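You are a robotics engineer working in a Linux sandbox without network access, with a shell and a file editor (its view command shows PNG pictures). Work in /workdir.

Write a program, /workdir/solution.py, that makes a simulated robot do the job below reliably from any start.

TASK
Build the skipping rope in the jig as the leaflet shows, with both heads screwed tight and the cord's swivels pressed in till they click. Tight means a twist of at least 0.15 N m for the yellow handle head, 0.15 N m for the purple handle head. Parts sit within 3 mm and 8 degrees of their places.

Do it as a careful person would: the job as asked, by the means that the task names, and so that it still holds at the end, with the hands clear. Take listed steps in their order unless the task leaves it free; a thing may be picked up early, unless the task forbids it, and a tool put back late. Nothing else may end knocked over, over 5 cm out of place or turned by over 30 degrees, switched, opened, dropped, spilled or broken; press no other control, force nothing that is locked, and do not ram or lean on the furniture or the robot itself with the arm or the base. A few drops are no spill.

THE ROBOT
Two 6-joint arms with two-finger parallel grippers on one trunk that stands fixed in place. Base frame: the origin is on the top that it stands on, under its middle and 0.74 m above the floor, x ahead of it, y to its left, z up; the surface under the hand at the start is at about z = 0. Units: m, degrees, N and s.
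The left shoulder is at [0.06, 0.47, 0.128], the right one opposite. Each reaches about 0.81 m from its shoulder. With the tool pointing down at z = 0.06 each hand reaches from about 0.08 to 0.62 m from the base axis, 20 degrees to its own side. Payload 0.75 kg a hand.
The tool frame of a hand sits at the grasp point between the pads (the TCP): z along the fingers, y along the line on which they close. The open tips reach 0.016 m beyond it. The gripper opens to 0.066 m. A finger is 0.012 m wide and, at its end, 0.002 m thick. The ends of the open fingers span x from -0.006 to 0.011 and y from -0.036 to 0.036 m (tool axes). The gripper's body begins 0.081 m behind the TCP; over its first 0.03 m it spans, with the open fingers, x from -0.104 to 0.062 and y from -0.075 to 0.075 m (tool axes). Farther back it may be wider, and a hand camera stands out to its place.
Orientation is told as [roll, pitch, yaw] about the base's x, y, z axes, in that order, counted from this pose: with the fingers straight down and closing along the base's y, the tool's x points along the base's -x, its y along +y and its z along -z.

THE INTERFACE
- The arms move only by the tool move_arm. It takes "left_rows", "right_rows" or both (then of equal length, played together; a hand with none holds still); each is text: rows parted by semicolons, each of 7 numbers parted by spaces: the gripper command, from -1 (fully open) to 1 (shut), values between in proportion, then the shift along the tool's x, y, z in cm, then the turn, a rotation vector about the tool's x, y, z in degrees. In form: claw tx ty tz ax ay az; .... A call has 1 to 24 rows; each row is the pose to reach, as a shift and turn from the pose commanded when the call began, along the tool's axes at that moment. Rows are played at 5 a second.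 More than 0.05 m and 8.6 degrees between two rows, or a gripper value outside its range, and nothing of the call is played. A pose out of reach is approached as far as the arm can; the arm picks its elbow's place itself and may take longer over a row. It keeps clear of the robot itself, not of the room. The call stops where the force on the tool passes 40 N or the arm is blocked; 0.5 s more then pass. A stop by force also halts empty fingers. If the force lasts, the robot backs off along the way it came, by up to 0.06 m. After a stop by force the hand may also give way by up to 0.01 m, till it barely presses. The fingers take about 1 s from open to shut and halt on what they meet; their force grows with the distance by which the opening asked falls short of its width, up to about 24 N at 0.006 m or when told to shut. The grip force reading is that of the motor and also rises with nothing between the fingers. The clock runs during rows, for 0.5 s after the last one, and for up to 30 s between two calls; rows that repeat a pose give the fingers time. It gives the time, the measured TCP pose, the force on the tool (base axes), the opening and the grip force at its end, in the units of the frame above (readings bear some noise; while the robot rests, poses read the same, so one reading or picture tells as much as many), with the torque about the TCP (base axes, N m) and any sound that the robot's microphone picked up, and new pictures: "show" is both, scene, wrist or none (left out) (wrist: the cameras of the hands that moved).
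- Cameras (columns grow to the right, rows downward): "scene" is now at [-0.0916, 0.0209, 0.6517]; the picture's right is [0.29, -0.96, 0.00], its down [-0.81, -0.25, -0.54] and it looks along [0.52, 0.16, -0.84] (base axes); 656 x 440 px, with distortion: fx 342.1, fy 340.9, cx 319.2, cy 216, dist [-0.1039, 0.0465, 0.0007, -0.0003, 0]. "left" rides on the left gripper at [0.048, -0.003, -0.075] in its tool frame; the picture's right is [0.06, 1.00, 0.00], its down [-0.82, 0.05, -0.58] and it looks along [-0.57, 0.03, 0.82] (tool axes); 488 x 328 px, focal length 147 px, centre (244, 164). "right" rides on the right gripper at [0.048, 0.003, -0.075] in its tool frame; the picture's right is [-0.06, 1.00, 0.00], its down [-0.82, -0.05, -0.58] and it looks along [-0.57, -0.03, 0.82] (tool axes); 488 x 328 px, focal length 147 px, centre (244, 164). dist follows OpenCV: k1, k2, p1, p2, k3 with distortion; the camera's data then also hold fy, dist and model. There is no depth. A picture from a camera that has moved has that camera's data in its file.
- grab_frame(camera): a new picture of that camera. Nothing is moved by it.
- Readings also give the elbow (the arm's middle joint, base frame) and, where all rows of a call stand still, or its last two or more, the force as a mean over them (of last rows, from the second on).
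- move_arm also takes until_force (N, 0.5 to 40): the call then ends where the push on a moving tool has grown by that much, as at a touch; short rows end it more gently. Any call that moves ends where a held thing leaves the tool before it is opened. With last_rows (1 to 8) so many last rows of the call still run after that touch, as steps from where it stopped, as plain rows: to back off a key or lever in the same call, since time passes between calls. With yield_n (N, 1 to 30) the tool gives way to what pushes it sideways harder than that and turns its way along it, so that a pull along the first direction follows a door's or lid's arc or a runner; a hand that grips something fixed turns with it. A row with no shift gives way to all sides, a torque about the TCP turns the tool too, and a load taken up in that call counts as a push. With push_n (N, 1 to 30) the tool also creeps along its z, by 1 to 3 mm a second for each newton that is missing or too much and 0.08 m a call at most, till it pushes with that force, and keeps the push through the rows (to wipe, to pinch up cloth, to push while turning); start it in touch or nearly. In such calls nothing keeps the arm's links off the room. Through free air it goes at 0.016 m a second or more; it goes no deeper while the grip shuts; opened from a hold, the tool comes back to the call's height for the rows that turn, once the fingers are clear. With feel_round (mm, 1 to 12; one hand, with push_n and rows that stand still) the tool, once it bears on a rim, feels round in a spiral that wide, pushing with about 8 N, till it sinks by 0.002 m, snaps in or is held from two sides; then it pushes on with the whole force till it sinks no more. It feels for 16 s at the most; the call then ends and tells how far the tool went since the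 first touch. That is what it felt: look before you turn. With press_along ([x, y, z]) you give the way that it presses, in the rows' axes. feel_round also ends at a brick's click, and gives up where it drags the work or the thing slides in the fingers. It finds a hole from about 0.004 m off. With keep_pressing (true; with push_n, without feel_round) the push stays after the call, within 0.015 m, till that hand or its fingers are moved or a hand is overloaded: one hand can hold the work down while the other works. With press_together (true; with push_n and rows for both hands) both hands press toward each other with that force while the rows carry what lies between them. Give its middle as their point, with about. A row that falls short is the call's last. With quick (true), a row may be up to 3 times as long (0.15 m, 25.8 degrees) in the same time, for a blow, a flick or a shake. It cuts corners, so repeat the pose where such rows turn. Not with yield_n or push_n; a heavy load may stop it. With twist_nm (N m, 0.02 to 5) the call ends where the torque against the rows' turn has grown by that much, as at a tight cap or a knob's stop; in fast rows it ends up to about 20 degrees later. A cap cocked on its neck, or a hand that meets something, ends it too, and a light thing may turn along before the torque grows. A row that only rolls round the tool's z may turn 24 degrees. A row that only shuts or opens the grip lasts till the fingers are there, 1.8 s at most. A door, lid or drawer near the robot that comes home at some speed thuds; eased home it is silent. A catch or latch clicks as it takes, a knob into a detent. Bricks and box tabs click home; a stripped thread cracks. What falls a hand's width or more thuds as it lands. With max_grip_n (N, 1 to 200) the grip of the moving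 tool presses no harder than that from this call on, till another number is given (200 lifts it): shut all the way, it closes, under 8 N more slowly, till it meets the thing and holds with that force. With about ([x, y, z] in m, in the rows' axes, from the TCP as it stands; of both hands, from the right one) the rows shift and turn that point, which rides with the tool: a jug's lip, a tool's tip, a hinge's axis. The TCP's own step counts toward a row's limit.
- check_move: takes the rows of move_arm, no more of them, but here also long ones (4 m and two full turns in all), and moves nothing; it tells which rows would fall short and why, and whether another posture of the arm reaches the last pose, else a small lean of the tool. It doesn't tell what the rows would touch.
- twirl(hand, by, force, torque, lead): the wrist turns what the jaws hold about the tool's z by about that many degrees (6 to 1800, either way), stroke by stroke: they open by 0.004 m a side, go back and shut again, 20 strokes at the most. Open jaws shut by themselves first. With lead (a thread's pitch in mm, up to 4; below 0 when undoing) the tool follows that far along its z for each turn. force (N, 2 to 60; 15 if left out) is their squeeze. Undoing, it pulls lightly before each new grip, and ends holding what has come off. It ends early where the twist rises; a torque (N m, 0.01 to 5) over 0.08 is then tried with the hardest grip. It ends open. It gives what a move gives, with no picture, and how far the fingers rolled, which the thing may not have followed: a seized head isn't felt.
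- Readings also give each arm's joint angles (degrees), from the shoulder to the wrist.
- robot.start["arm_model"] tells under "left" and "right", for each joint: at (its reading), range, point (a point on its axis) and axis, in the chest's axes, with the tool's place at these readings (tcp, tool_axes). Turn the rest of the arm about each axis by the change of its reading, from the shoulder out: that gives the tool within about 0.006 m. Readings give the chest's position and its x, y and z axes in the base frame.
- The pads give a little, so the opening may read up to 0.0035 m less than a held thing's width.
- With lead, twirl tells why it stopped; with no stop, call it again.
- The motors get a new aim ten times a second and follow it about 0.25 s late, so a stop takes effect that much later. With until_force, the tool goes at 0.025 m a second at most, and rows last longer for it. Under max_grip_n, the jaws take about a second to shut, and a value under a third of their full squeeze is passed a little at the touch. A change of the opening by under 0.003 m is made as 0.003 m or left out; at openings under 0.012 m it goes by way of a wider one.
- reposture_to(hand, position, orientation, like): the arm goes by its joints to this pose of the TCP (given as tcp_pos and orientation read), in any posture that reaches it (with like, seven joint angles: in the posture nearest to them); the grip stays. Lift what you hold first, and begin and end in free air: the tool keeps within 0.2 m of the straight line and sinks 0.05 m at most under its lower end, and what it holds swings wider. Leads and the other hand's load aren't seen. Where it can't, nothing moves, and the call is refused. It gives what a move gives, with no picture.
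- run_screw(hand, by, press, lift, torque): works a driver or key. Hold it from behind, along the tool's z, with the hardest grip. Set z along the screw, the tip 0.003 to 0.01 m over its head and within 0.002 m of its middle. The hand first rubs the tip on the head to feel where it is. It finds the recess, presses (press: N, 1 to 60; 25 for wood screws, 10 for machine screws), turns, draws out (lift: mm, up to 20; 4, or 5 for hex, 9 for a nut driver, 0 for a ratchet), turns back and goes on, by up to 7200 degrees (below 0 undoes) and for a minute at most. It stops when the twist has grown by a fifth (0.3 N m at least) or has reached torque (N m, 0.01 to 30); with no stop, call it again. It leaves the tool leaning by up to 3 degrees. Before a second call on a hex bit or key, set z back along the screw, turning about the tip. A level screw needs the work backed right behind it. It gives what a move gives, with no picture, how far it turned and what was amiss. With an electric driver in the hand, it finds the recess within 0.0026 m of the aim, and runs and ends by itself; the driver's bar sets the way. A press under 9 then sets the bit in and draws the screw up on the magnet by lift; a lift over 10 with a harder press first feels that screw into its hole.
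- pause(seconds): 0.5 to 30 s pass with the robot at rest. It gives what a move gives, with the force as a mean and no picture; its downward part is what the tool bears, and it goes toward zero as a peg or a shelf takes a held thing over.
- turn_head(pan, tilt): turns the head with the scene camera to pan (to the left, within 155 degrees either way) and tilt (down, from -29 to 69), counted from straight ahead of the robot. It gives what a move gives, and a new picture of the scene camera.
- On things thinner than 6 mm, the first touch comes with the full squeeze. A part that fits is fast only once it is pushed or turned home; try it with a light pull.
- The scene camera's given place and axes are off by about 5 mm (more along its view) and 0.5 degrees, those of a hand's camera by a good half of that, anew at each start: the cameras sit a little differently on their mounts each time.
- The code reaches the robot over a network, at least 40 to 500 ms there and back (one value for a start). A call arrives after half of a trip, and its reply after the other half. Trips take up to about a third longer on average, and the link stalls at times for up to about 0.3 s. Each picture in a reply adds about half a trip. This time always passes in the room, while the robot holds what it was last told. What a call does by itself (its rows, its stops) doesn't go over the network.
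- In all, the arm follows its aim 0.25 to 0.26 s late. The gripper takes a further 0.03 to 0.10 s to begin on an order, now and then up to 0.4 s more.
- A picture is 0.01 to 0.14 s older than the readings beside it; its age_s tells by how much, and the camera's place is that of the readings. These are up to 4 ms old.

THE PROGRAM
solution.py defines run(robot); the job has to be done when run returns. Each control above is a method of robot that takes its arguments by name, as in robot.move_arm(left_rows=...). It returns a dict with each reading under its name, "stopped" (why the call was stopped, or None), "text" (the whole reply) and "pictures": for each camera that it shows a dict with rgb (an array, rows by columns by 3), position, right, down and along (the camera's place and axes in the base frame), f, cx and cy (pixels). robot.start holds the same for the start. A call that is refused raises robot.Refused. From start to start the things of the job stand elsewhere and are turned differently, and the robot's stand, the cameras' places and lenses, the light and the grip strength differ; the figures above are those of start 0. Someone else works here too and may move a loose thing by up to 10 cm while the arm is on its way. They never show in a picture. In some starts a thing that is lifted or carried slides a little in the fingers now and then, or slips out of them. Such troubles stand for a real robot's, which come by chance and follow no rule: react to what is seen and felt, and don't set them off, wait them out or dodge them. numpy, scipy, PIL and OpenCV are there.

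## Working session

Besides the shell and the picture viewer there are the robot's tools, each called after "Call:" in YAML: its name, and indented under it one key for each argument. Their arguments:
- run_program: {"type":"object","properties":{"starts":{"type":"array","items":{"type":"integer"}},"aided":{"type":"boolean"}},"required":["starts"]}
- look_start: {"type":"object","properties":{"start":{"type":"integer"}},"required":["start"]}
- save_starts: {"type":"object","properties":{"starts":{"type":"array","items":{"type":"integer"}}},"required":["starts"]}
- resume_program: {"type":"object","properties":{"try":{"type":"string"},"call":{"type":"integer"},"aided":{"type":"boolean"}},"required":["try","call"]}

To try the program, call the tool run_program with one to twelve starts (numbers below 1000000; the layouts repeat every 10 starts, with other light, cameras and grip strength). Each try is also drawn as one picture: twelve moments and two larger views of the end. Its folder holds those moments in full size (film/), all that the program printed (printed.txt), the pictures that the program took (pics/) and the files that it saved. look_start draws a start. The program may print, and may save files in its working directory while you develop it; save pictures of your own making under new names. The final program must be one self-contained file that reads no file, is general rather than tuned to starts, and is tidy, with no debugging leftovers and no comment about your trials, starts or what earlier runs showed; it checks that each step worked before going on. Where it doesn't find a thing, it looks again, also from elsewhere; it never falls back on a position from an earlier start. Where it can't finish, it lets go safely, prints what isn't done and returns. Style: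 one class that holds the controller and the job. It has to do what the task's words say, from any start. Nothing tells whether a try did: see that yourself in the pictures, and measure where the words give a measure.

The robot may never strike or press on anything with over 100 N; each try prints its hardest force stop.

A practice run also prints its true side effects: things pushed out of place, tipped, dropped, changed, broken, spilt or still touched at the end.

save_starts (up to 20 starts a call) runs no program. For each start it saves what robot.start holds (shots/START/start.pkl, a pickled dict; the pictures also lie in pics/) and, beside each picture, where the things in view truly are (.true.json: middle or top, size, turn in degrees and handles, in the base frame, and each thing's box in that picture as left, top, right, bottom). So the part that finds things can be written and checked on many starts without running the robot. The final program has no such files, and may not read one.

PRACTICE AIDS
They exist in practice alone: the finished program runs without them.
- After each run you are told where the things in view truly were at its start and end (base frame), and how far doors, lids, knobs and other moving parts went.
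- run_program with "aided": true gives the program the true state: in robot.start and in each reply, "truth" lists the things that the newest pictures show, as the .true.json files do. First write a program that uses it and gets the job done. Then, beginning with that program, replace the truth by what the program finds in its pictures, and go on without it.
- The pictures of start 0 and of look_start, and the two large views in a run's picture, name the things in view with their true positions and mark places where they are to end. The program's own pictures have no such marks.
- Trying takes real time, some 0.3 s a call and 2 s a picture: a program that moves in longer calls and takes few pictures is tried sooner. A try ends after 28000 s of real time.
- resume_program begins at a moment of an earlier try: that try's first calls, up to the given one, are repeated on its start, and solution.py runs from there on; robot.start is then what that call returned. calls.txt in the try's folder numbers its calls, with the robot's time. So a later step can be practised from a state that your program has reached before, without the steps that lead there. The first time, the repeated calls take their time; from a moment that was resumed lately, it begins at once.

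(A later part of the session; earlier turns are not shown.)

```bash
cd /workdir && cat src/c_move.py
```

```text
    # ------------------------------------------------------------------ motion

    def rows(self, hand, aims):
        """The rows that lead an arm through a list of joint aims."""
        origin = np.linalg.inv(self.forward(hand, hand.aim)[0])
        rows = []
        for aim in aims:
            step = gap(np.eye(4), origin @ self.forward(hand, aim)[0])
            rows.append(" ".join(f"{v:.4f}" for v in (1 - 2 * hand.jaws / OPEN, *step[:3] * 100, *step[3:] / DEG)))
        return {hand.name + "_rows": ";".join(rows)}

    def clears_robot(self, hand, tool, margin):
        """Whether the arm stays off the robot's own body with the tool there, or by a margin nearer its shoulder."""
        inward = (hand.pivots[0] - tool[:3, 3]) * [1, 1, 0]
        joints = self.posture(hand, pose(margin * inward / length(inward)) @ tool)
        return joints is not None and "would meet" not in self.robot.check_move(**self.rows(hand, [joints]))["text"]

    def play(self, hand, aims, **options):
        """Sends an arm through a list of joint aims."""
        reply, held = self.take_readings(self.robot.move_arm(**self.rows(hand, aims), **options)), self.held(hand)
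        stop = reply["stopped"] or ("out of reach" if "out of reach" in reply["text"] else None)
        hand.aim = hand.joints if stop else aims[-1]
        if held and held.kind == "swivel":
            held.clicked |= "snap" in reply["text"] or "click" in reply["text"]
        if stop and "torque" not in stop:
            raise RuntimeError(f"the {hand.name} hand stopped: {stop}")
        if held and not self.has_grip(hand):
            raise RuntimeError(f"the {held.name} has slipped out of the fingers")
        return reply

    @staticmethod
    def has_grip(hand):
        return hand.opening > 10 * MM

    def follow(self, hand, track):
        """Moves an arm along joint readings, aiming ahead by what the joints' friction takes."""
        track = np.array([hand.joints, *track])
        lead, aims = np.clip(hand.aim - hand.joints, -FRICTION / 2, FRICTION / 2), []
        for before, joints in zip(track, track[1:]):
            lead = np.clip(lead + 8 * (joints - before), -0.8 * FRICTION, 0.8 * FRICTION)
            aims.append(joints + lead)
        self.play(hand, aims)
        if length(hand.force) < 12:     # the aim is not reported, but a free arm comes to rest near it
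            ahead = hand.aim - hand.joints
            ahead += 0.6 * (lead - ahead) * (np.abs(lead) > 0.75 * FRICTION)
            hand.aim = hand.joints + np.clip(ahead, -1.5 * FRICTION, 1.5 * FRICTION)

    @staticmethod
    def heading_of(hand, tool):
        """A tool's heading, counted so that it lies within half a turn of the arm's own direction."""
        outward = bearing(tool[:3, 3] - hand.pivots[0])
        return outward + wrapped(bearing(tool[:, 1]) - 90 * DEG - outward)

    def line(self, hand, start, goal):
        """Closely spaced tool poses from one pose to another."""
        spin = self.heading_of(hand, goal) - self.heading_of(hand, start)
        step = gap(start, moved(goal, np.r_[0, 0, 0, -spin * UP]))
        count = int(max(length(step[:3]) / (12 * MM), (abs(spin) + length(step[3:])) / (6 * DEG))) + 2
        return [moved(moved(start, share * step), np.r_[0, 0, 0, share * spin * UP]) for share in np.linspace(0, 1, count)]

    def route(self, hand, tools, pace=30 * MM):
        """Moves through closely spaced tool poses, easing in and out."""
        track, rows = [hand.joints], [0.0]
        for before, tool in zip(tools, tools[1:]):
            track.append(self.joints_for(hand, tool, np.maximum(track[-1], [-9, -9, BENT, -9, -9, -9])))
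            if track[-1] is None:
                raise RuntimeError(f"the {hand.name} hand cannot reach {tool[:3, 3].round(3)}")
            step = gap(before, tool)
            rows.append(rows[-1] + 1.6 * max(length(step[:3]) / pace, length(step[3:]) / (7 * DEG), 1e-6))
        calls = int(rows[-1] / 22) + 1
        shares = (1 - np.cos(np.linspace(0, np.pi, int(rows[-1] / calls) + 3)[1:])) / 2
        for call in range(calls):
            joints = [np.interp((call + shares) * rows[-1] / calls, rows, column) for column in np.transpose(track)]
            self.follow(hand, np.transpose(joints))

    def glide(self, hand, goal, pace=30 * MM):
        self.route(hand, self.line(hand, self.where(hand), goal), pace)

    def body(self, hand, jaws):
        """Points on a hand and on what it holds, in the tool's frame."""
        held = [apply(self.local(thing), points[::len(points) // 32 + 1])
                for thing in self.known() if thing.parent is hand for points, _ in SHAPES[thing.kind]]
        return np.vstack([GRIPPER, JAW + [0, jaws / 2, 0], (JAW + [0, jaws / 2, 0]) * [1, -1, 1], *held])

    def obstacles(self, hand, *exempt):
        """What stands on the table, as upright prisms."""
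        prisms = list(self.furniture)
        for thing in self.known():
            if thing.parent is not hand and not any(thing is other for other in exempt):
                place = self.where(thing)
                prisms += [prism(apply(place, points[::3 if len(points) > 8 else 1]))
                           for points, tone in SHAPES[thing.kind] if tone in ("own", "wood", None)]
        return prisms

    @staticmethod
    def room(points, obstacles):
        """The least distance between points and obstacles, up to 40 mm."""
        least = 40 * MM
        for obstacle in obstacles:
            low = points[points[:, 2] < obstacle.top + least]
            least = np.maximum(outside(obstacle, low), low[:, 2] - obstacle.top).min(initial=least)
        return least

    def round_furniture(self, hand, start, goal, body):
        """Tool poses from start to goal that swerve round what is tall."""
        tools = self.line(hand, start, goal)
        for tall in 2 * self.furniture:
            depths = ramped([max(0, 3 * MM - self.room(apply(tool, body), [tall])) for tool in tools])
            deepest = tools[depths.argmax()][:, 3]
            away = tall.walls[(tall.walls @ deepest).argmax(), :3] * [1, 1, 0]
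            tools = [pose(depth * away) @ tool for tool, depth in zip(tools, depths)]
        return self.line(hand, start, tools[0]) + tools[1:-1] + self.line(hand, tools[-1], goal)

    def over_things(self, hand, tools, body, margin=18 * MM):
        """Tool poses raised into one arch that clears the table and the things on it."""
        points = np.array([apply(tool, body) for tool in tools])
        lifts = np.maximum(margin - points[..., 2].min(1), 0)
        for obstacle in self.obstacles(hand)[len(self.furniture):]:
            needed = (obstacle.top + margin - points[..., 2]) * (outside(obstacle, points) < margin)
            lifts = np.maximum(lifts, needed.max(1))
        heights = lifts + np.array(tools)[:, 2, 3]
        heights = ramped(np.minimum(np.maximum.accumulate(heights), np.maximum.accumulate(heights[::-1])[::-1]))
        return [raised(tool, height - tool[2, 3]) for tool, height in zip(tools, heights)]

    def within_reach(self, hand, tool):
        """A tool pose, leaning as much farther out or in as the arm needs to get there with its wrist bent."""
        axis = np.cross(tool[:3, 2], tool[:3, 3] - hand.pivots[0])
        for lean in sorted(range(-30, 50, 2), key=abs):
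            leaning = moved(tool, np.r_[0, 0, 0, lean * DEG * axis / length(axis)])
            if self.is_easy(hand, self.posture(hand, leaning)):
                return leaning
        return tool

    def travel(self, hand, goal):
        """Goes to the goal: round what is tall, and just high enough over everything else."""
        start, body = self.where(hand), self.body(hand, hand.opening)
        across = self.round_furniture(hand, start, goal, body)
        for _ in range(2):
            across = [self.within_reach(hand, tool) for tool in self.over_things(hand, across, body)]
        for leg in (self.line(hand, start, across[0]), across, self.line(hand, across[-1], goal)):
            if leg is across or np.abs(gap(leg[0], leg[-1])).max() > MM:
                self.route(hand, leg)

    def nudge(self, hand, change):
        """Turns some joints by small angles, while friction holds the others."""
        before, lead = hand.joints, hand.aim - hand.joints
        way = np.sign(change) * (np.abs(change) > 0.05 * DEG)
        lead = np.where(way, way * np.maximum(way * lead, 0.6 * FRICTION), np.clip(lead, -FRICTION / 3, FRICTION / 3))
        self.play(hand, [before + lead + share * change * np.abs(way) for share in (0.2, 0.6, 1)])
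        sliding = way * (hand.joints - before) > 0.07 * DEG
        hand.aim = hand.aim + 0.6 * sliding * (hand.joints + 0.8 * way * FRICTION - hand.aim)

    def settle(self, hand, goal, point=(0, 0, 0), within=MM, slack=1.2 * MM):
        """Brings a point that rides with the tool to where it is at the goal, with some slack in the shoulder."""
        target = self.joints_for(hand, goal, hand.joints)
        for _ in range(14):
            error = apply(goal, point) - apply(self.where(hand), point)
            levers = self.levers(hand, point)
            change = target - hand.joints
            rough = np.abs(change) > np.array([0.25, 9, 0.35, 0.9, 0.9, 1.0]) * DEG
            change *= rough * [1, 0, 1, 0, 0, 1]
            change[[1, 3, 4]] = np.linalg.solve(levers[[1, 3, 4]].T, error - change @ levers)
            sink = change[1] * levers[1]
            if not rough.any() and length(error - sink) < within and length(sink) < slack:
                break
            change[1] *= length(sink) > 0.8 * slack
            self.nudge(hand, change)
            if hand.force[2] > 15:
                self.relax(hand)
                break

    def levers(self, hand, point):
        """How a point that rides with the tool moves with each joint."""
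        tool, pivots, axes = self.forward(hand, hand.joints)
        return np.cross(axes, apply(tool, point) - pivots)

    def set_jaws(self, hand, width, force=200):
        """Opens or shuts the fingers, with the arm relaxed."""
        hand.jaws = width
        self.play(hand, [hand.joints] * (2 if width else 5), max_grip_n=force)

    def posture(self, hand, tool):
        """The joint readings for a tool pose with the elbow up, or None."""
        outward = bearing(tool[:3, 3] - hand.pivots[0])
        swing, roll = np.sign(hand.axes[[0, 5], 2]) * [outward, self.heading_of(hand, tool) - outward]
        return self.joints_for(hand, tool, np.array([swing, 0.3, 1.2, 0, 1.2, roll]))

    @staticmethod
    def is_easy(hand, joints, bent=BENT):
        """Whether there is a posture, and it keeps off the ends of the joints' ranges."""
        return (joints is not None and min(joints[2], joints[4]) > bent
                and np.min([joints - hand.limits[:, 0], hand.limits[:, 1] - joints]) > 4 * DEG)

    def strain(self, hand, tool):
        """How awkward it is for an arm to hold the tool so; infinite where it cannot."""
        joints = self.posture(hand, tool)
        if not self.is_easy(hand, joints, 22 * DEG):
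            return np.inf
        return (25 * DEG / joints[2]) ** 2 + (25 * DEG / joints[4]) ** 2 + joints[3] ** 2 + 0.1 * joints[5] ** 2

    def cost(self, hand, tool, body, obstacles, wanted=9 * MM):
        """How awkward and crowded a tool pose is, with the way there and the lift after; infinite if it will not do."""
        strain = max(self.strain(hand, raised(tool, lift)) for lift in (0, LIFT))
        if (strain == np.inf or apply(tool, GRIPPER)[:, 2].min() < 10 * MM
                or not self.is_easy(hand, self.posture(hand, tool @ pose(-STAND_OFF * UP)))):
            return np.inf
        room = self.room(np.vstack([apply(tool, body - back * UP) for back in (0, STAND_OFF / 2, STAND_OFF)]),
                         [each for each in obstacles if outside(each, tool[:3, 3]) < 0.25])
        return np.inf if room < -MM else strain + 5 * max(0, 1 - room / wanted) ** 2

    def dip(self, hand, depth, force):
        """Lowers a held part by the shoulder alone, till it is that deep, meets that force or clicks; returns the depth."""
        down = np.eye(6)[1] / -self.levers(hand, (0, 0, 0))[1, 2]
        start, height, sunk = hand.joints, self.where(hand)[2, 3], 0.0
        aim = start + np.clip(hand.aim - start, -FRICTION / 3, FRICTION / 3)
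        aim[1] = start[1] + 0.6 * FRICTION[1] * np.sign(down[1])
        for _ in range(int(depth / MM + 2 * force) + 4):
            aim, before = aim + np.where(down, 1.2 * MM * down, 0.7 * (start - hand.joints)), sunk
            self.play(hand, [aim] * 3)
            sunk = height - self.where(hand)[2, 3]
            if sunk > depth or self.held(hand).clicked or (hand.force[2] > force and sunk - before < 0.6 * MM):
                break
        return sunk

    def relax(self, hand):
        """Eases off until an arm no longer presses."""
        self.play(hand, np.linspace(hand.aim, hand.joints, 7)[1:])

    def roll(self, hand, angle, step=20 * DEG, **options):
        """Turns the last joint alone, till the tool is that far anticlockwise of the arm's own direction."""
        last = np.r_[hand.aim[:5], angle * np.sign(hand.axes[5, 2])]
        count = min(24, int(abs(last[5] - hand.aim[5]) / step) + 1)
        return self.play(hand, np.linspace(hand.aim, last, count + 1)[1:], **options)

    @staticmethod
    def around(hand, reach, swing):
        """A spot on the table, that far from an arm's shoulder and swung that many degrees toward the other arm."""
        return hand.pivots[0] * [1, 1, 0] + reach * spun(-np.sign(hand.pivots[0, 1]) * swing)[:3, 0]

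    def outward(self, hand, position, turned=0.0, lean=0.0):
        """A tool pose that heads away from the arm's shoulder."""
        return pointing(position, bearing(position - hand.pivots[0]) + turned * DEG, lean * DEG)
```

```bash
cd /workdir && sed -n 1,300p src/d_job.py
```

```text
    # ----------------------------------------------------------------- looking

    def park(self, hand):
        """Takes a hand up and to its own side, out of the scene camera's way."""
        spot = hand.pivots[0] * [1, 1, 0] + ((0.17, 0.13, 0.24) if hand is self.left else (0.24, 0.1, 0.24))
        if length(self.where(hand)[:3, 3] - spot) > 20 * MM:
            self.travel(hand, self.outward(hand, spot))

    def clear_view(self, hand):
        """Parks both hands; the given one first rises straight up, as something unknown may stand beside it."""
        tool = self.where(hand)
        self.glide(hand, self.within_reach(hand, raised(tool, max(0, 0.2 - tool[2, 3]))))
        for each in self.hands:
            self.park(each)

    def make_way(self, hand, tool):
        """Parks a hand unless the other, going to a tool pose, will stay well on its own side."""
        ahead = (self.where(hand)[1, 3] - apply(tool, [0 * UP, -0.15 * UP])[:, 1]) * np.sign(hand.pivots[0, 1])
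        if ahead.min() < 0.19:
            self.park(hand)

    def watch_jig(self):
        """Places the right hand so that its camera sees the handles from the side."""
        spot = apply(self.where(self.jig), (0.16, -0.11, 0.19))
        if length(self.where(self.right)[:3, 3] - spot) > 20 * MM:
            self.travel(self.right, pointing(spot, bearing(self.where(self.jig)[:3, 3] - spot), 50 * DEG))

    def watch_across(self, hand, worker):
        """Places a hand so that its camera sees the other hand's fingers from near by and from their side."""
        work, body, obstacles = self.where(worker), self.body(hand, OPEN), self.obstacles(hand)
        taken, options = KDTree(apply(work, self.body(worker, OPEN))), []
        for turned, distance in itertools.product(range(-30, 31, 15), (0.11, 0.14, 0.17, 0.21, 0.25)):
            tool = self.outward(hand, np.r_[work[:2, 3], 0.2], turned, 50)
            tool = pose(distance * np.cross(UP, tool[:3, 1])) @ tool
            if taken.query(apply(tool, body))[0].min() > 35 * MM:
                cost = self.cost(hand, tool, body, obstacles, 30 * MM)
                options.append((cost + 20 * distance + 4 * (tool[:, 1] @ work[:, 1]) ** 2, tool))
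        cost, tool = min(options, key=lambda option: option[0], default=(np.inf, None))
        if cost < np.inf:
            self.set_jaws(hand, OPEN)
            self.travel(hand, tool)

    def survey(self):
        """Finds everything, and learns the arms' errors by looking at it from several sides."""
        for hand in self.hands:
            tool = self.where(hand)
            inward = 0.1 * (hand.pivots[0] - tool[:3, 3])
            self.glide(hand, pose((*inward[:2], max(0, 0.23 - tool[2, 3]))) @ tool)
            self.park(hand)
        for pan in (20, 0, 40, -20):
            self.take_readings(self.robot.turn_head(pan=pan, tilt=56))
            view = self.snap(self.overview)
            for fixture in (self.jig, self.rack):
                if not fixture.found:
                    self.find_fixture(view, fixture)
            self.furniture += self.boards(view, self.unexplained(view)) * self.jig.found
            if self.jig.found and self.rack.found:
                break
        else:
            raise RuntimeError("the jig or the rack is nowhere to be seen")
        for thing in self.things:
            if (thing.kind, thing.colour) in RACK_SLOTS:
                slot = pose(np.multiply(RACK_SLOTS[thing.kind, thing.colour], MM))
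                self.attach(thing, self.rack, slot, [0.5, 0.5, 0.2, 0.5, 0.5, 0])
        self.look(self.overview)
        self.look(self.left.camera)
        jig, rack = self.where(self.jig)[:3, 3], self.where(self.rack)[:3, 3]
        parts = (jig + self.left.pivots[0] * [1, 1, 0]) / 2 + (0.1, 0.08, 0)
        for hand, spot, turned, lean in [
                (self.left, parts + (0, 0.08, 0.17), 20, 0), (self.left, parts + (0.03, -0.04, 0.12), 0, 0),
                (self.left, parts + (-0.02, -0.08, 0.16), -70, 0), (self.left, jig + (0, 0.03, 0.12), 40, 0),
                (self.left, jig + (-0.02, 0.05, 0.12), 0, 25), (self.left, parts + (0, 0, 0.2), 0, 0),
                (self.right, rack + (0.02, -0.04, 0.22), -30, 0), (self.right, rack + (0, 0, 0.19), 45, 0)]:
            self.travel(hand, self.outward(hand, spot, turned, lean))
            self.look(hand.camera)
        self.park(self.right)

    def lookouts(self, hand):
        """Brings one camera after another to a place from where it may see a missing part."""
        yield hand.camera
        self.clear_view(hand)
        yield self.overview
        for each in (hand, self.other(hand)):
            self.set_jaws(each, OPEN)
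            for reach, swing in itertools.product((0.3, 0.42, 0.2), (30, 55, 80, 0, -30)):
                tool = self.outward(each, self.around(each, reach, swing) + 0.2 * UP)
                if self.cost(each, tool, self.body(each, OPEN), self.obstacles(each)) < 3:
                    self.travel(each, tool)
                    yield each.camera
            self.park(each)

    def find(self, hand, thing):
        """Looks from one place after another until a missing part turns up."""
        cameras = self.lookouts(hand)
        while not thing.found:
            camera = next(cameras, None)
            if camera is None:
                raise RuntimeError(f"the {thing.name} is nowhere to be seen")
            self.look(camera)
            if thing.found and camera.parent is self.other(hand):
                self.park(camera.parent)

    def stays(self, hand, thing):
        """Takes a close look at a part and tells whether it is where it was thought to be."""
        before = self.where(thing)
        if thing.upset and self.is_loose(thing) and thing.kind != "core":
            self.reconsider(self.snap(hand.camera), thing)
        else:
            self.loosen(thing.slot[:2], 0.5 * MM)
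            self.look(hand.camera)
        if thing.support < 0.3 < thing.shown and thing.parent is self.rack:
            self.clear_view(hand)
            self.find_fixture(self.snap(self.overview), self.rack)
            self.look(self.overview)
            if thing.support < 0.3:
                self.lose(thing)
            return False
        if thing.support < 0.3 < thing.shown:
            thing.found, thing.parent = False, None
        return thing.found and length(gap(before, self.where(thing))[:3]) < 5 * MM

    def is_seen(self, hand, thing):
        """Whether a hand's camera, or else another, shows a part where it is thought to be."""
        for camera in (hand.camera, self.other(hand).camera, self.overview):
            view = self.snap(camera)
            before = self.state.copy(), self.covariance.copy()
            self.fit(view)
            if thing.shown > 0.1 and thing.support > 0.55:
                return True
            self.state, self.covariance = before
        return False

    # ---------------------------------------------------------------- handling

    def holds(self, hand, thing, leans, seats=()):
        """Yields the holds with the fingers square across a part that also suit one of its seats: (cost, tool)."""
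        grip, place = GRIPS[thing.kind], self.where(thing)
        body, obstacles = self.body(hand, grip.width), self.obstacles(hand, thing, thing.parent)
        height = grip.height * (0.87 if is_lying(place) else 1)
        for lean, heading in itertools.product(leans, grip.headings if seats else ALL_ROUND):
            tool = self.off_table(place @ pointing(height * UP, heading * DEG, lean * DEG), grip.short)
            if tool[2, 2] < -0.45 and abs(tool[2, 1]) < 0.2:
                cost = self.cost(hand, tool, body, obstacles)
                if cost < np.inf and seats:
                    cost += min(self.cost(hand, seat @ np.linalg.inv(place) @ tool, body, obstacles) for seat in seats)
                    cost += ((heading - 90) / 42) ** 6 * (grip.headings != ALL_ROUND)
                yield cost + abs(lean - grip.leans[0]) / 60 + 50 * tool[2, 1] ** 2, tool

    def rough_holds(self, hand, thing):
        """Yields the holds from any side, with wider jaws, that are only good for moving a part: (cost, tool)."""
        grip, place = GRIPS[thing.kind], self.where(thing)
        body, obstacles = self.body(hand, grip.width + WIDER), self.obstacles(hand)
        shares = (1,) if not is_lying(place) else (0.9, 0.45, 1.25) if thing.kind == "core" else (0.9, 0.6, 1.2)
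        for share, lean, heading in itertools.product(shares, (0, -20, 25, 45), ALL_ROUND):
            tool = self.off_table(pointing(apply(place, share * grip.height * UP), heading * DEG, lean * DEG), grip.short)
            askew = (tool[:, 1] @ place[:, 2]) ** 2
            if askew < 0.2 or thing.kind != "core":
                flaws = abs(lean) / 60 + askew * (11 - 10 * askew) + 4 * abs(share - shares[0])
                yield self.cost(hand, tool, body, obstacles) + flaws, tool

    @staticmethod
    def off_table(tool, short):
        """A tool pose drawn back along the fingers by that much, or by what keeps their tips off the table."""
        tool = tool @ pose(-np.clip((23 * MM - tool[2, 3]) / max(-tool[2, 2], 0.4), short, 10 * MM) * UP)
        return raised(tool, max(0, 2 * MM - apply(tool, JAW)[:, 2].min()))

    def first_clear(self, hand, options):
        """Of (cost, tool pose, ...) options the cheapest that keeps off the robot's body: its first pose, or None."""
        for cost, *tools in sorted(options, key=lambda option: option[0]):
            if cost < np.inf and all(self.clears_robot(hand, tool @ pose(-STAND_OFF * UP), 8 * MM)
                                     and self.clears_robot(hand, tool, 3 * MM) for tool in tools):
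                return tools[0]
        return None

    def choose_grasp(self, hand, thing, seats):
        """The hand, jaws' width and tool pose to take a part: ready for use, else to set it upright, else to move it."""
        grip, other = GRIPS[thing.kind], self.other(hand)
        ways = [(hand, grip.width, self.holds(hand, thing, grip.leans, seats)),
                (hand, grip.width, self.holds(hand, thing, (0, -12, -24, 50, 60, -50, -60, 150))),
                (hand, grip.width + WIDER, self.rough_holds(hand, thing)),
                (other, grip.width + WIDER, self.rough_holds(other, thing))]
        for taker, width, options in ways[:None if thing.parent in (None, self.rack) else 1]:
            tool = self.first_clear(taker, options)
            if tool is not None:
                return taker, width, tool
        thing.found = not self.is_loose(thing)
        raise RuntimeError(f"there is no way to take hold of the {thing.name}")

    def grasp(self, worker, thing, seats):
        """Makes one attempt to take hold of a part; returns whether a hand has it."""
        hand, width, tool = self.choose_grasp(worker, thing, seats)
        self.make_way(self.other(hand), tool)
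        self.set_jaws(hand, width)
        self.travel(hand, tool @ pose(-STAND_OFF * UP))
        if not self.stays(hand, thing):
            return False
        taker, jaws, tool = self.choose_grasp(worker, thing, seats)
        if taker is not hand or jaws != width:
            return False
        if length(gap(self.where(hand), tool)[3:]) > 5 * DEG:
            self.travel(hand, tool @ pose(-STAND_OFF * UP))
        self.glide(hand, tool, 15 * MM)
        self.settle(hand, tool)
        self.set_jaws(hand, 0, GRIPS[thing.kind].force)
        self.jolt_rack(thing)
        if self.has_grip(hand):
            doubtful = self.fallen and self.is_loose(thing)
            self.hand_over(thing, hand, ROUGHLY_HELD if is_lying(self.where(thing)) else NEATLY_HELD)
            self.loosen_along(thing.slot[3:], 3 * DEG * self.local(thing)[:3, 2] * (thing.kind == "core"))
            self.tell_ends(self.look(hand.camera), thing)
            if not (doubtful and self.is_ready(thing) and thing.support < 0.35):
                return True
        self.lose(thing)
        self.set_jaws(hand, width)
        self.back_off(hand)
        return False

    def fetch(self, hand, thing, seats=()):
        """Takes a part and lifts it; one that lies, or stands awkwardly, is first put down on a free spot."""
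        for _ in range(16):
            if thing.parent is hand and self.is_ready(thing):
                return
            if any(thing.parent is each for each in self.hands):
                self.put_down(thing.parent, thing, hand)
            else:
                self.find(hand, thing)
                if self.grasp(hand, thing, seats):
                    self.glide(thing.parent, raised(self.where(thing.parent), LIFT), 10 * MM)
                    self.jolt_rack(thing)
        raise RuntimeError(f"the {thing.name} could not be picked up")

    def lean_on(self, thing):
        """The tool's lean, in degrees, at which a held part is upright."""
        across, _, along = self.local(thing)[:3, 2]
        return np.arctan2(-across, -along) / DEG

    def is_square(self, thing):
        return abs(self.local(thing)[1, 2]) < 0.25

    def is_ready(self, thing):
        """Whether a part is held so that it can be fitted."""
        leans = GRIPS[thing.kind].leans
        return self.is_square(thing) and min(leans) - 8 < self.lean_on(thing) < max(leans) + 8

    def put_down(self, hand, thing, worker):
        """Stands a held part where the working hand can take it well; if it is not held for that, it is laid there."""
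        self.look(hand.camera)
        grip, lean, width = GRIPS[thing.kind], self.lean_on(thing), hand.opening + 16 * MM
        leans = [(20, np.clip(wrapped(lean - 90, 180), -30, 45))]
        if self.is_square(thing) and abs(lean) < 68 and thing.kind != "swivel":
            leans.append((0, lean if thing.kind == "core" else np.clip(lean, -35, 45)))
        body, obstacles, options = self.body(hand, width), self.obstacles(hand), []
        for (cost, lean), reach, swing, turned in itertools.product(
                leans, np.arange(0.22, 0.6, 0.05), range(-15, 76, 15), (0, 50, -50, 100, -100, 150, -150)):
            tool = self.outward(hand, self.around(hand, reach, swing), turned, lean)
            tool = raised(tool, MM - apply(tool, body)[:, 2].min())
            place = tool @ self.local(thing)
            spot = apply(place, grip.height * UP)
            again = (pointing(spot, bearing(place[:, 2]), -30 * DEG) if is_lying(place)
                     else self.outward(worker, spot, 0, grip.leans[0]))
            cost += self.cost(hand, tool, body, obstacles, 30 * MM) + 2 * length(gap(self.where(hand), tool)[:3])
            if cost < np.inf:
                cost += min(self.cost(worker, again, body, obstacles, 30 * MM), 5 + 20 * length(spot - worker.pivots[0]))
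            options.append((cost, tool, again) if hand is worker else (cost, tool))
        tool = self.first_clear(hand, options)
        if tool is None:
            raise RuntimeError(f"there is no room to put down the {thing.name}")
        self.make_way(self.other(hand), tool)
        self.travel(hand, raised(tool, LIFT))
        if thing.kind == "core" and not is_lying(self.where(thing)):
            self.look(hand.camera)
            tool = self.come_to_rest(thing, tool @ self.local(thing)) @ np.linalg.inv(self.local(thing))
        self.glide(hand, tool, 8 * MM)
        place = self.come_to_rest(thing, self.where(thing))
        self.lose(thing)
        self.set_loose(thing, place)
        self.set_jaws(hand, width)
        self.back_off(hand)
        self.stays(hand, thing)

    @staticmethod
    def come_to_rest(thing, place):
        """The pose that a part takes on the table when it is let go just over it."""
        axis, middle = place[:3, 2], pose(HEIGHT[thing.kind] / 2 * UP)
        tip = np.cross(axis, axis * [1, 1, 0] if is_lying(place) else UP)
        place = moved(place @ middle, np.r_[0, 0, 0, tip]) @ np.linalg.inv(middle)
        return raised(place, -min(apply(place, points)[:, 2].min() for points, _ in SHAPES[thing.kind]))

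    def at_ease(self, hand, thing, place, turned=0.0):
        """A place for a held round part, turned about its axis so that the hand heads outward."""
        heading = bearing(self.outward(hand, place[:3, 3], turned)[:, 1]) - bearing(self.local(thing)[1])
        return place @ standing((0, 0, 0), heading - bearing(place[:, 0]))

    def cost_to_seat(self, hand, thing, base, rest):
        tool = self.where(base) @ rest @ np.linalg.inv(self.local(thing))
        return self.cost(hand, tool, self.body(hand, GRIPS[thing.kind].width), self.obstacles(hand, base))

    def hover(self, hand, thing, mouth, other):
        """Holds a part over the pose that mouth() gives, exactly on the arc along which a dip will lower it."""
        within = GRIPS[thing.kind].aim
```

```bash
cd /workdir && sed -n 300,600p src/d_job.py
```

```text
        within = GRIPS[thing.kind].aim
        for visit in range(5):
            self.look(hand.camera)
            if not visit or within < MM:
                self.look(other)
            point = self.local(thing)[:3, 3]
            arc = self.levers(hand, point)[1] / self.levers(hand, point)[1, 2]
            error = gap(self.where(thing), mouth())[:3] + HOVER * arc
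            if visit and length(error - error[2] * arc) < within and abs(error[2]) < 3 * MM:
                return
            goal = pose(HOVER * arc) @ mouth() @ np.linalg.inv(self.local(thing))
            if length(error) > 5 * MM or length(gap(self.where(hand), goal)[3:]) > 3 * DEG:
                self.glide(hand, goal, 8 * MM)
            self.settle(hand, goal, point, 0.7 * within, 2.5 * MM)

    def enter(self, hand, thing, mouth, other, lower):
        """Brings a part over the pose that mouth() gives and calls lower(), which tells whether it has gone in.

        If it has caught on the rim, it is tried again a little farther off, or a square one a little turned."""
        self.travel(hand, raised(mouth(), 2 * HOVER) @ np.linalg.inv(self.local(thing)))
        heading = turn((bearing(self.where(hand)[:, 1]) - 90 * DEG) * UP)
        for *shift, angle in GROPING:
            if thing.kind == "core" or not angle:
                self.hover(hand, thing, lambda: pose(heading[:, :2] @ shift * MM) @ mouth() @ spun(angle), other)
                if lower(gap(mouth(), self.where(thing))[2]):
                    return
                self.glide(hand, raised(self.where(hand), HOVER), 8 * MM)
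        raise RuntimeError(f"the {thing.name} does not go into place")

    def let_go(self, hand, thing, parent, rest, doubt):
        self.attach(thing, parent, rest, doubt)
        self.set_jaws(hand, GRIPS[thing.kind].width)

    def back_off(self, hand):
        self.glide(hand, self.within_reach(hand, self.where(hand) @ pose(-STAND_OFF * UP)))

    # ------------------------------------------------------------------- steps

    def set_core(self, hand, core, jig, rest):
        if core.parent is jig:
            return
        rests = [rest @ spun(angle) for angle in (0, 90, 180, 270)]
        self.fetch(hand, core, [self.where(jig) @ rest for rest in rests])
        if core.upset:
            spins = sorted(range(-42, 43, 7), key=abs)      # its square foot may be turned any way
            self.try_poses(self.snap(hand.camera), core, [self.local(core) @ spun(angle) for angle in spins])
        rest = min(rests, key=lambda rest: self.cost_to_seat(hand, core, jig, rest))
        self.enter(hand, core, lambda: self.where(jig) @ raised(rest, HEIGHT["jig"] - rest[2, 3]), self.overview,
                   lambda above: self.dip(hand, above + 7 * MM, 8) > above + 4 * MM)
        self.glide(hand, self.where(jig) @ raised(rest, -MM) @ np.linalg.inv(self.local(core)), 5 * MM)
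        self.let_go(hand, core, jig, rest, [0.4, 0.4, 0.3, 0.2, 0.2, 0])
        self.back_off(hand)

    def stack(self, hand, thing, core, rest):
        def seat(height):
            return self.at_ease(hand, thing, self.where(core) @ pose(height * UP))

        if thing.parent is core:
            return
        self.fetch(hand, thing)
        self.watch_jig()
        self.enter(hand, thing, lambda: seat(HEIGHT["core"]), self.right.camera,
                   lambda above: self.dip(hand, above + 5 * MM, 4) > above + 2.5 * MM)
        tool, obstacles = seat(rest[2, 3] + 2 * MM) @ np.linalg.inv(self.local(thing)), self.obstacles(hand)
        while self.room(apply(tool, GRIPPER), obstacles[len(self.furniture):]) < 4.5 * MM:
            tool = raised(tool, MM)
        self.glide(hand, tool, 8 * MM)
        self.let_go(hand, thing, core, rest, [0.6, 0.6, 0.5, 0, 0, 0])

    def surround(self, hand, spot, turned):
        """Puts the open fingers round a handle from above, with the wrist rolled that far."""
        tool = self.outward(hand, spot, turned / DEG)
        if length(gap(self.where(hand), tool)[:3]) > 8 * MM or self.where(hand)[2, 2] > -0.995:
            self.travel(hand, tool)
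        else:
            self.roll(hand, turned)
        self.settle(hand, tool, slack=3 * MM)

    def face_display(self, hand, counter, core, rest):
        """Turns the counter on its core till the display faces the front, allowing for the drag of a head yet to come."""
        spot, headless = apply(self.where(counter), 26 * MM * UP), self.heads[core.colour].parent is not core
        outward = bearing(spot - hand.pivots[0])
        front = wrapped(bearing((self.where(core) @ rest)[:, 1]) + 3.5 * DEG * headless - outward)
        sides = (front + angle * DEG for angle in itertools.cycle((0, 55, 110, -55, -110, -165, -200)))
        turned = next(sides)
        for _ in range(16):
            self.surround(hand, spot, turned)
            facing = self.read_display(self.look(hand.camera), counter)
            if facing is None:
                turned = next(sides)
                continue
            error, turned = wrapped(facing - outward - front), front
            if abs(error) < (2 if headless else 4) * DEG:
                return
            self.surround(hand, spot, np.clip(front + error, -STROKE, STROKE))
            self.set_jaws(hand, 0, 10)
            self.roll(hand, hand.joints[5] * np.sign(hand.axes[5, 2]) - error)
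            self.let_go(hand, counter, core, rest, [0.6, 0.6, 0.3, 0, 0, 0])
        raise RuntimeError("the counter's display does not face the front")

    def screw_head(self, hand, head, core, rest):
        def start_thread(above):
            rim = self.where(hand)[2, 3] - above
            self.dip(hand, above + 4 * MM, 4)
            self.roll(hand, -STROKE, 14 * DEG, twist_nm=0.12)
            self.dip(hand, 3 * MM, 4)
            return self.where(hand)[2, 3] < rim - 2.2 * MM

        def mouth():
            return self.at_ease(hand, head, self.where(core) @ pose(HEIGHT["core"] * UP), STROKE / DEG)

        if head.parent is not core:
            self.fetch(hand, head)
            self.watch_jig()
            self.enter(hand, head, mouth, self.right.camera, start_thread)
        for _ in range(8):
            self.let_go(hand, head, core, rest, [0.2, 0.2, 0.3, 0.3, 0.3, 0])
            self.surround(hand, apply(self.where(head), 30 * MM * UP), STROKE)
            self.set_jaws(hand, 0)
            if self.roll(hand, -STROKE, 14 * DEG, twist_nm=0.12)["stopped"] and self.tighten(hand):
                self.set_jaws(hand, GRIPS["head"].width)
                self.back_off(hand)
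                return
        raise RuntimeError(f"the {head.name} does not get tight")

    def tighten(self, hand):
        """Rolls on in small steps till two readings of the wrist average the full twist; returns whether they do."""
        twists = [0]
        while len(twists) < 24 and abs(hand.aim[5]) < 171 * DEG and np.mean(twists[-2:]) < TWIST:
            self.play(hand, [hand.aim - 2 * DEG * np.sign(hand.axes[5, 2]) * np.eye(6)[5]] * 3)
            twists.append(hand.moment[2])
        return np.mean(twists[-2:]) >= TWIST

    def press_home(self, hand, swivel):
        """Presses a swivel down till it clicks, gripping it higher up if the fingertips bear on the head first."""
        for regrip in (False, True, True):
            if regrip:
                self.set_jaws(hand, hand.opening + 5 * MM)
                place = self.where(swivel)
                self.settle(hand, raised(self.where(hand), 3.5 * MM))
                self.set_jaws(hand, 0)
                self.attach(swivel, hand, np.linalg.inv(self.where(hand)) @ place, [1.5, 1, 1.5, 2, 2, 2])
            if not swivel.clicked:
                self.dip(hand, 12 * MM, 30)
                self.relax(hand)
            if swivel.clicked:
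                return
        raise RuntimeError(f"the {swivel.name} has not clicked")

    def press_swivel(self, hand, swivel, head, rest):
        def mouth():
            return self.where(head) @ raised(rest, HEIGHT["head"] - rest[2, 3])

        other = self.other(hand)
        self.park(other)
        if swivel.parent is head:
            if not self.grasp(hand, swivel, [mouth()]):
                raise RuntimeError(f"the {swivel.name} could not be gripped")
        else:
            self.fetch(hand, swivel, [mouth()])
            rest = rest @ spun(min(range(-180, 180, 15), key=lambda angle: abs(angle) + self.cost_to_seat(
                hand, swivel, head, rest @ spun(angle))))
            over = raised(mouth(), 2 * HOVER) @ np.linalg.inv(self.local(swivel))
            if hand is self.left:       # the cord has to pass behind the other handle
                for along in (0.15, 0.02):
                    self.travel(hand, self.within_reach(hand, pose(self.where(self.jig)[:3, :2] @ (along, 0.06)) @ over))
            self.travel(hand, over)
            self.watch_across(other, hand)
            self.enter(hand, swivel, mouth, other.camera,
                       lambda above: self.dip(hand, above + 5 * MM, 4) > above + 2.5 * MM or swivel.clicked)
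        self.press_home(hand, swivel)
        self.let_go(hand, swivel, head, rest, [0.3, 0.3, 0.5, 0.5, 0.5, 0])
        self.park(other)
        self.back_off(hand)

    # --------------------------------------------------------------------- job

    def is_in_place(self, hand, thing):
        """Whether a part is seen in its place; a handle may first have to be eased upright in its pocket."""
        pocket = min(apply(self.where(self.jig), list(POCKET.values())),
                     key=lambda spot: length(spot - self.where(thing)[:3, 3]))
        if self.is_seen(hand, thing):
            return True
        self.clear_view(hand)
        self.set_jaws(self.left, 56 * MM)
        for turned in (0, 90, 0, 90):
            self.surround(self.left, pocket + 145 * MM * UP, turned * DEG)
            self.set_jaws(self.left, 0, 8)
            self.set_jaws(self.left, 56 * MM)
            if self.is_seen(self.left, thing):
                break
        else:
            self.lose(thing)
        self.park(self.left)
        return thing.found

    def recover(self, hand, thing, base, rest):
        """After a setback: a part that is in its mouth is let go there, and one that has slipped is given up as lost."""
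        thing.upset = True
        if thing.parent is self.other(hand):
            hand = thing.parent
        if thing.parent is hand:
            spot = apply(np.linalg.inv(self.where(base)), self.where(thing)[:3, 3])
            aside = length(spot[:2] - rest[:2, 3])
            self.take_readings(self.robot.pause(seconds=2))
            if self.has_grip(hand) and (aside > 10 * MM or spot[2] > HEIGHT[base.kind]):
                return
            if aside > 20 * MM:
                self.lose(thing)
                self.set_jaws(hand, GRIPS[thing.kind].width)
                return
        if thing.parent is hand or not thing.found:
            self.let_go(hand, thing, base, rest, [0.5, 0.5, 5, 0.5, 0.5, 0])
            self.is_in_place(hand, thing)
        else:
            self.set_jaws(hand, max(hand.jaws, GRIPS[thing.kind].width))

    def install(self, action, hand, thing, base, position):
        """Carries out one step of the leaflet, till the part is seen in its place, square with the jig."""
        rest = standing(position, bearing(self.where(self.jig)[:, 0]) - bearing(self.where(base)[:, 0]))
        trouble = None
        for _ in range(6):
            try:
                if trouble:
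                    self.recover(hand, thing, base, rest)
                trouble = None
                action(hand, thing, base, rest)
                if self.is_in_place(hand, thing):
                    return
            except (RuntimeError, self.robot.Refused) as setback:
                trouble = setback
        raise trouble or RuntimeError(f"the {thing.name} is not seen in its place")

    def steps(self):
        """The arguments of install for each step of the leaflet."""
        displays = {}
        for colour in ("purple", "yellow"):
            yield self.set_core, self.left, self.cores[colour], self.jig, POCKET[colour]
        for colour, kind, tint in STACKING:
            core = self.cores[colour]
            level = FLANGE + sum(HEIGHT[thing.kind] for thing in self.things if thing.parent is core)
            choice = [thing for thing in self.things if thing.name == f"{tint} {kind}" and thing.parent is None]
            thing = min(choice, key=lambda each: length(gap(self.where(each), self.where(core))[:3]) if each.found else 9)
            yield self.stack, self.left, thing, core, level * UP
            if kind == "counter":
                displays[colour] = self.face_display, self.left, thing, core, level * UP
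                yield displays[colour]
        for colour in POCKET:
            yield self.screw_head, self.left, self.heads[colour], self.cores[colour], HEAD_SEAT * UP
            if colour in displays:
                yield displays[colour]
        for colour, hand in zip(POCKET, self.hands):
            yield self.press_swivel, hand, self.swivels[colour], self.heads[colour], SWIVEL_SEAT * UP

    def withdraw(self, hand):
        """Sets down what a hand still holds, and takes it clear of the work."""
        try:
            if self.held(hand):
                self.put_down(hand, self.held(hand), hand)
            self.park(hand)
        except (RuntimeError, self.robot.Refused) as trouble:
            print(f"The {hand.name} hand could not be parked: {trouble}")

    def build(self):
        left_over = [thing for thing in self.things if thing.kind in GRIPS]
        try:
            self.survey()
            for step in self.steps():
                self.install(*step)
                left_over = [thing for thing in left_over if thing is not step[2]]
            self.park(self.right)
            for head in self.heads.values():
                if not self.is_in_place(self.left, head):
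                    raise RuntimeError(f"the {head.colour} handle is not seen upright in the jig")
            print("The skipping rope is built.")
        except (RuntimeError, self.robot.Refused) as trouble:
            print(f"Stopped, as {trouble}. Not fitted: {', '.join(thing.name for thing in left_over)}.")
        for hand in sorted(self.hands, key=lambda hand: bool(self.held(hand))):
            self.withdraw(hand)
```

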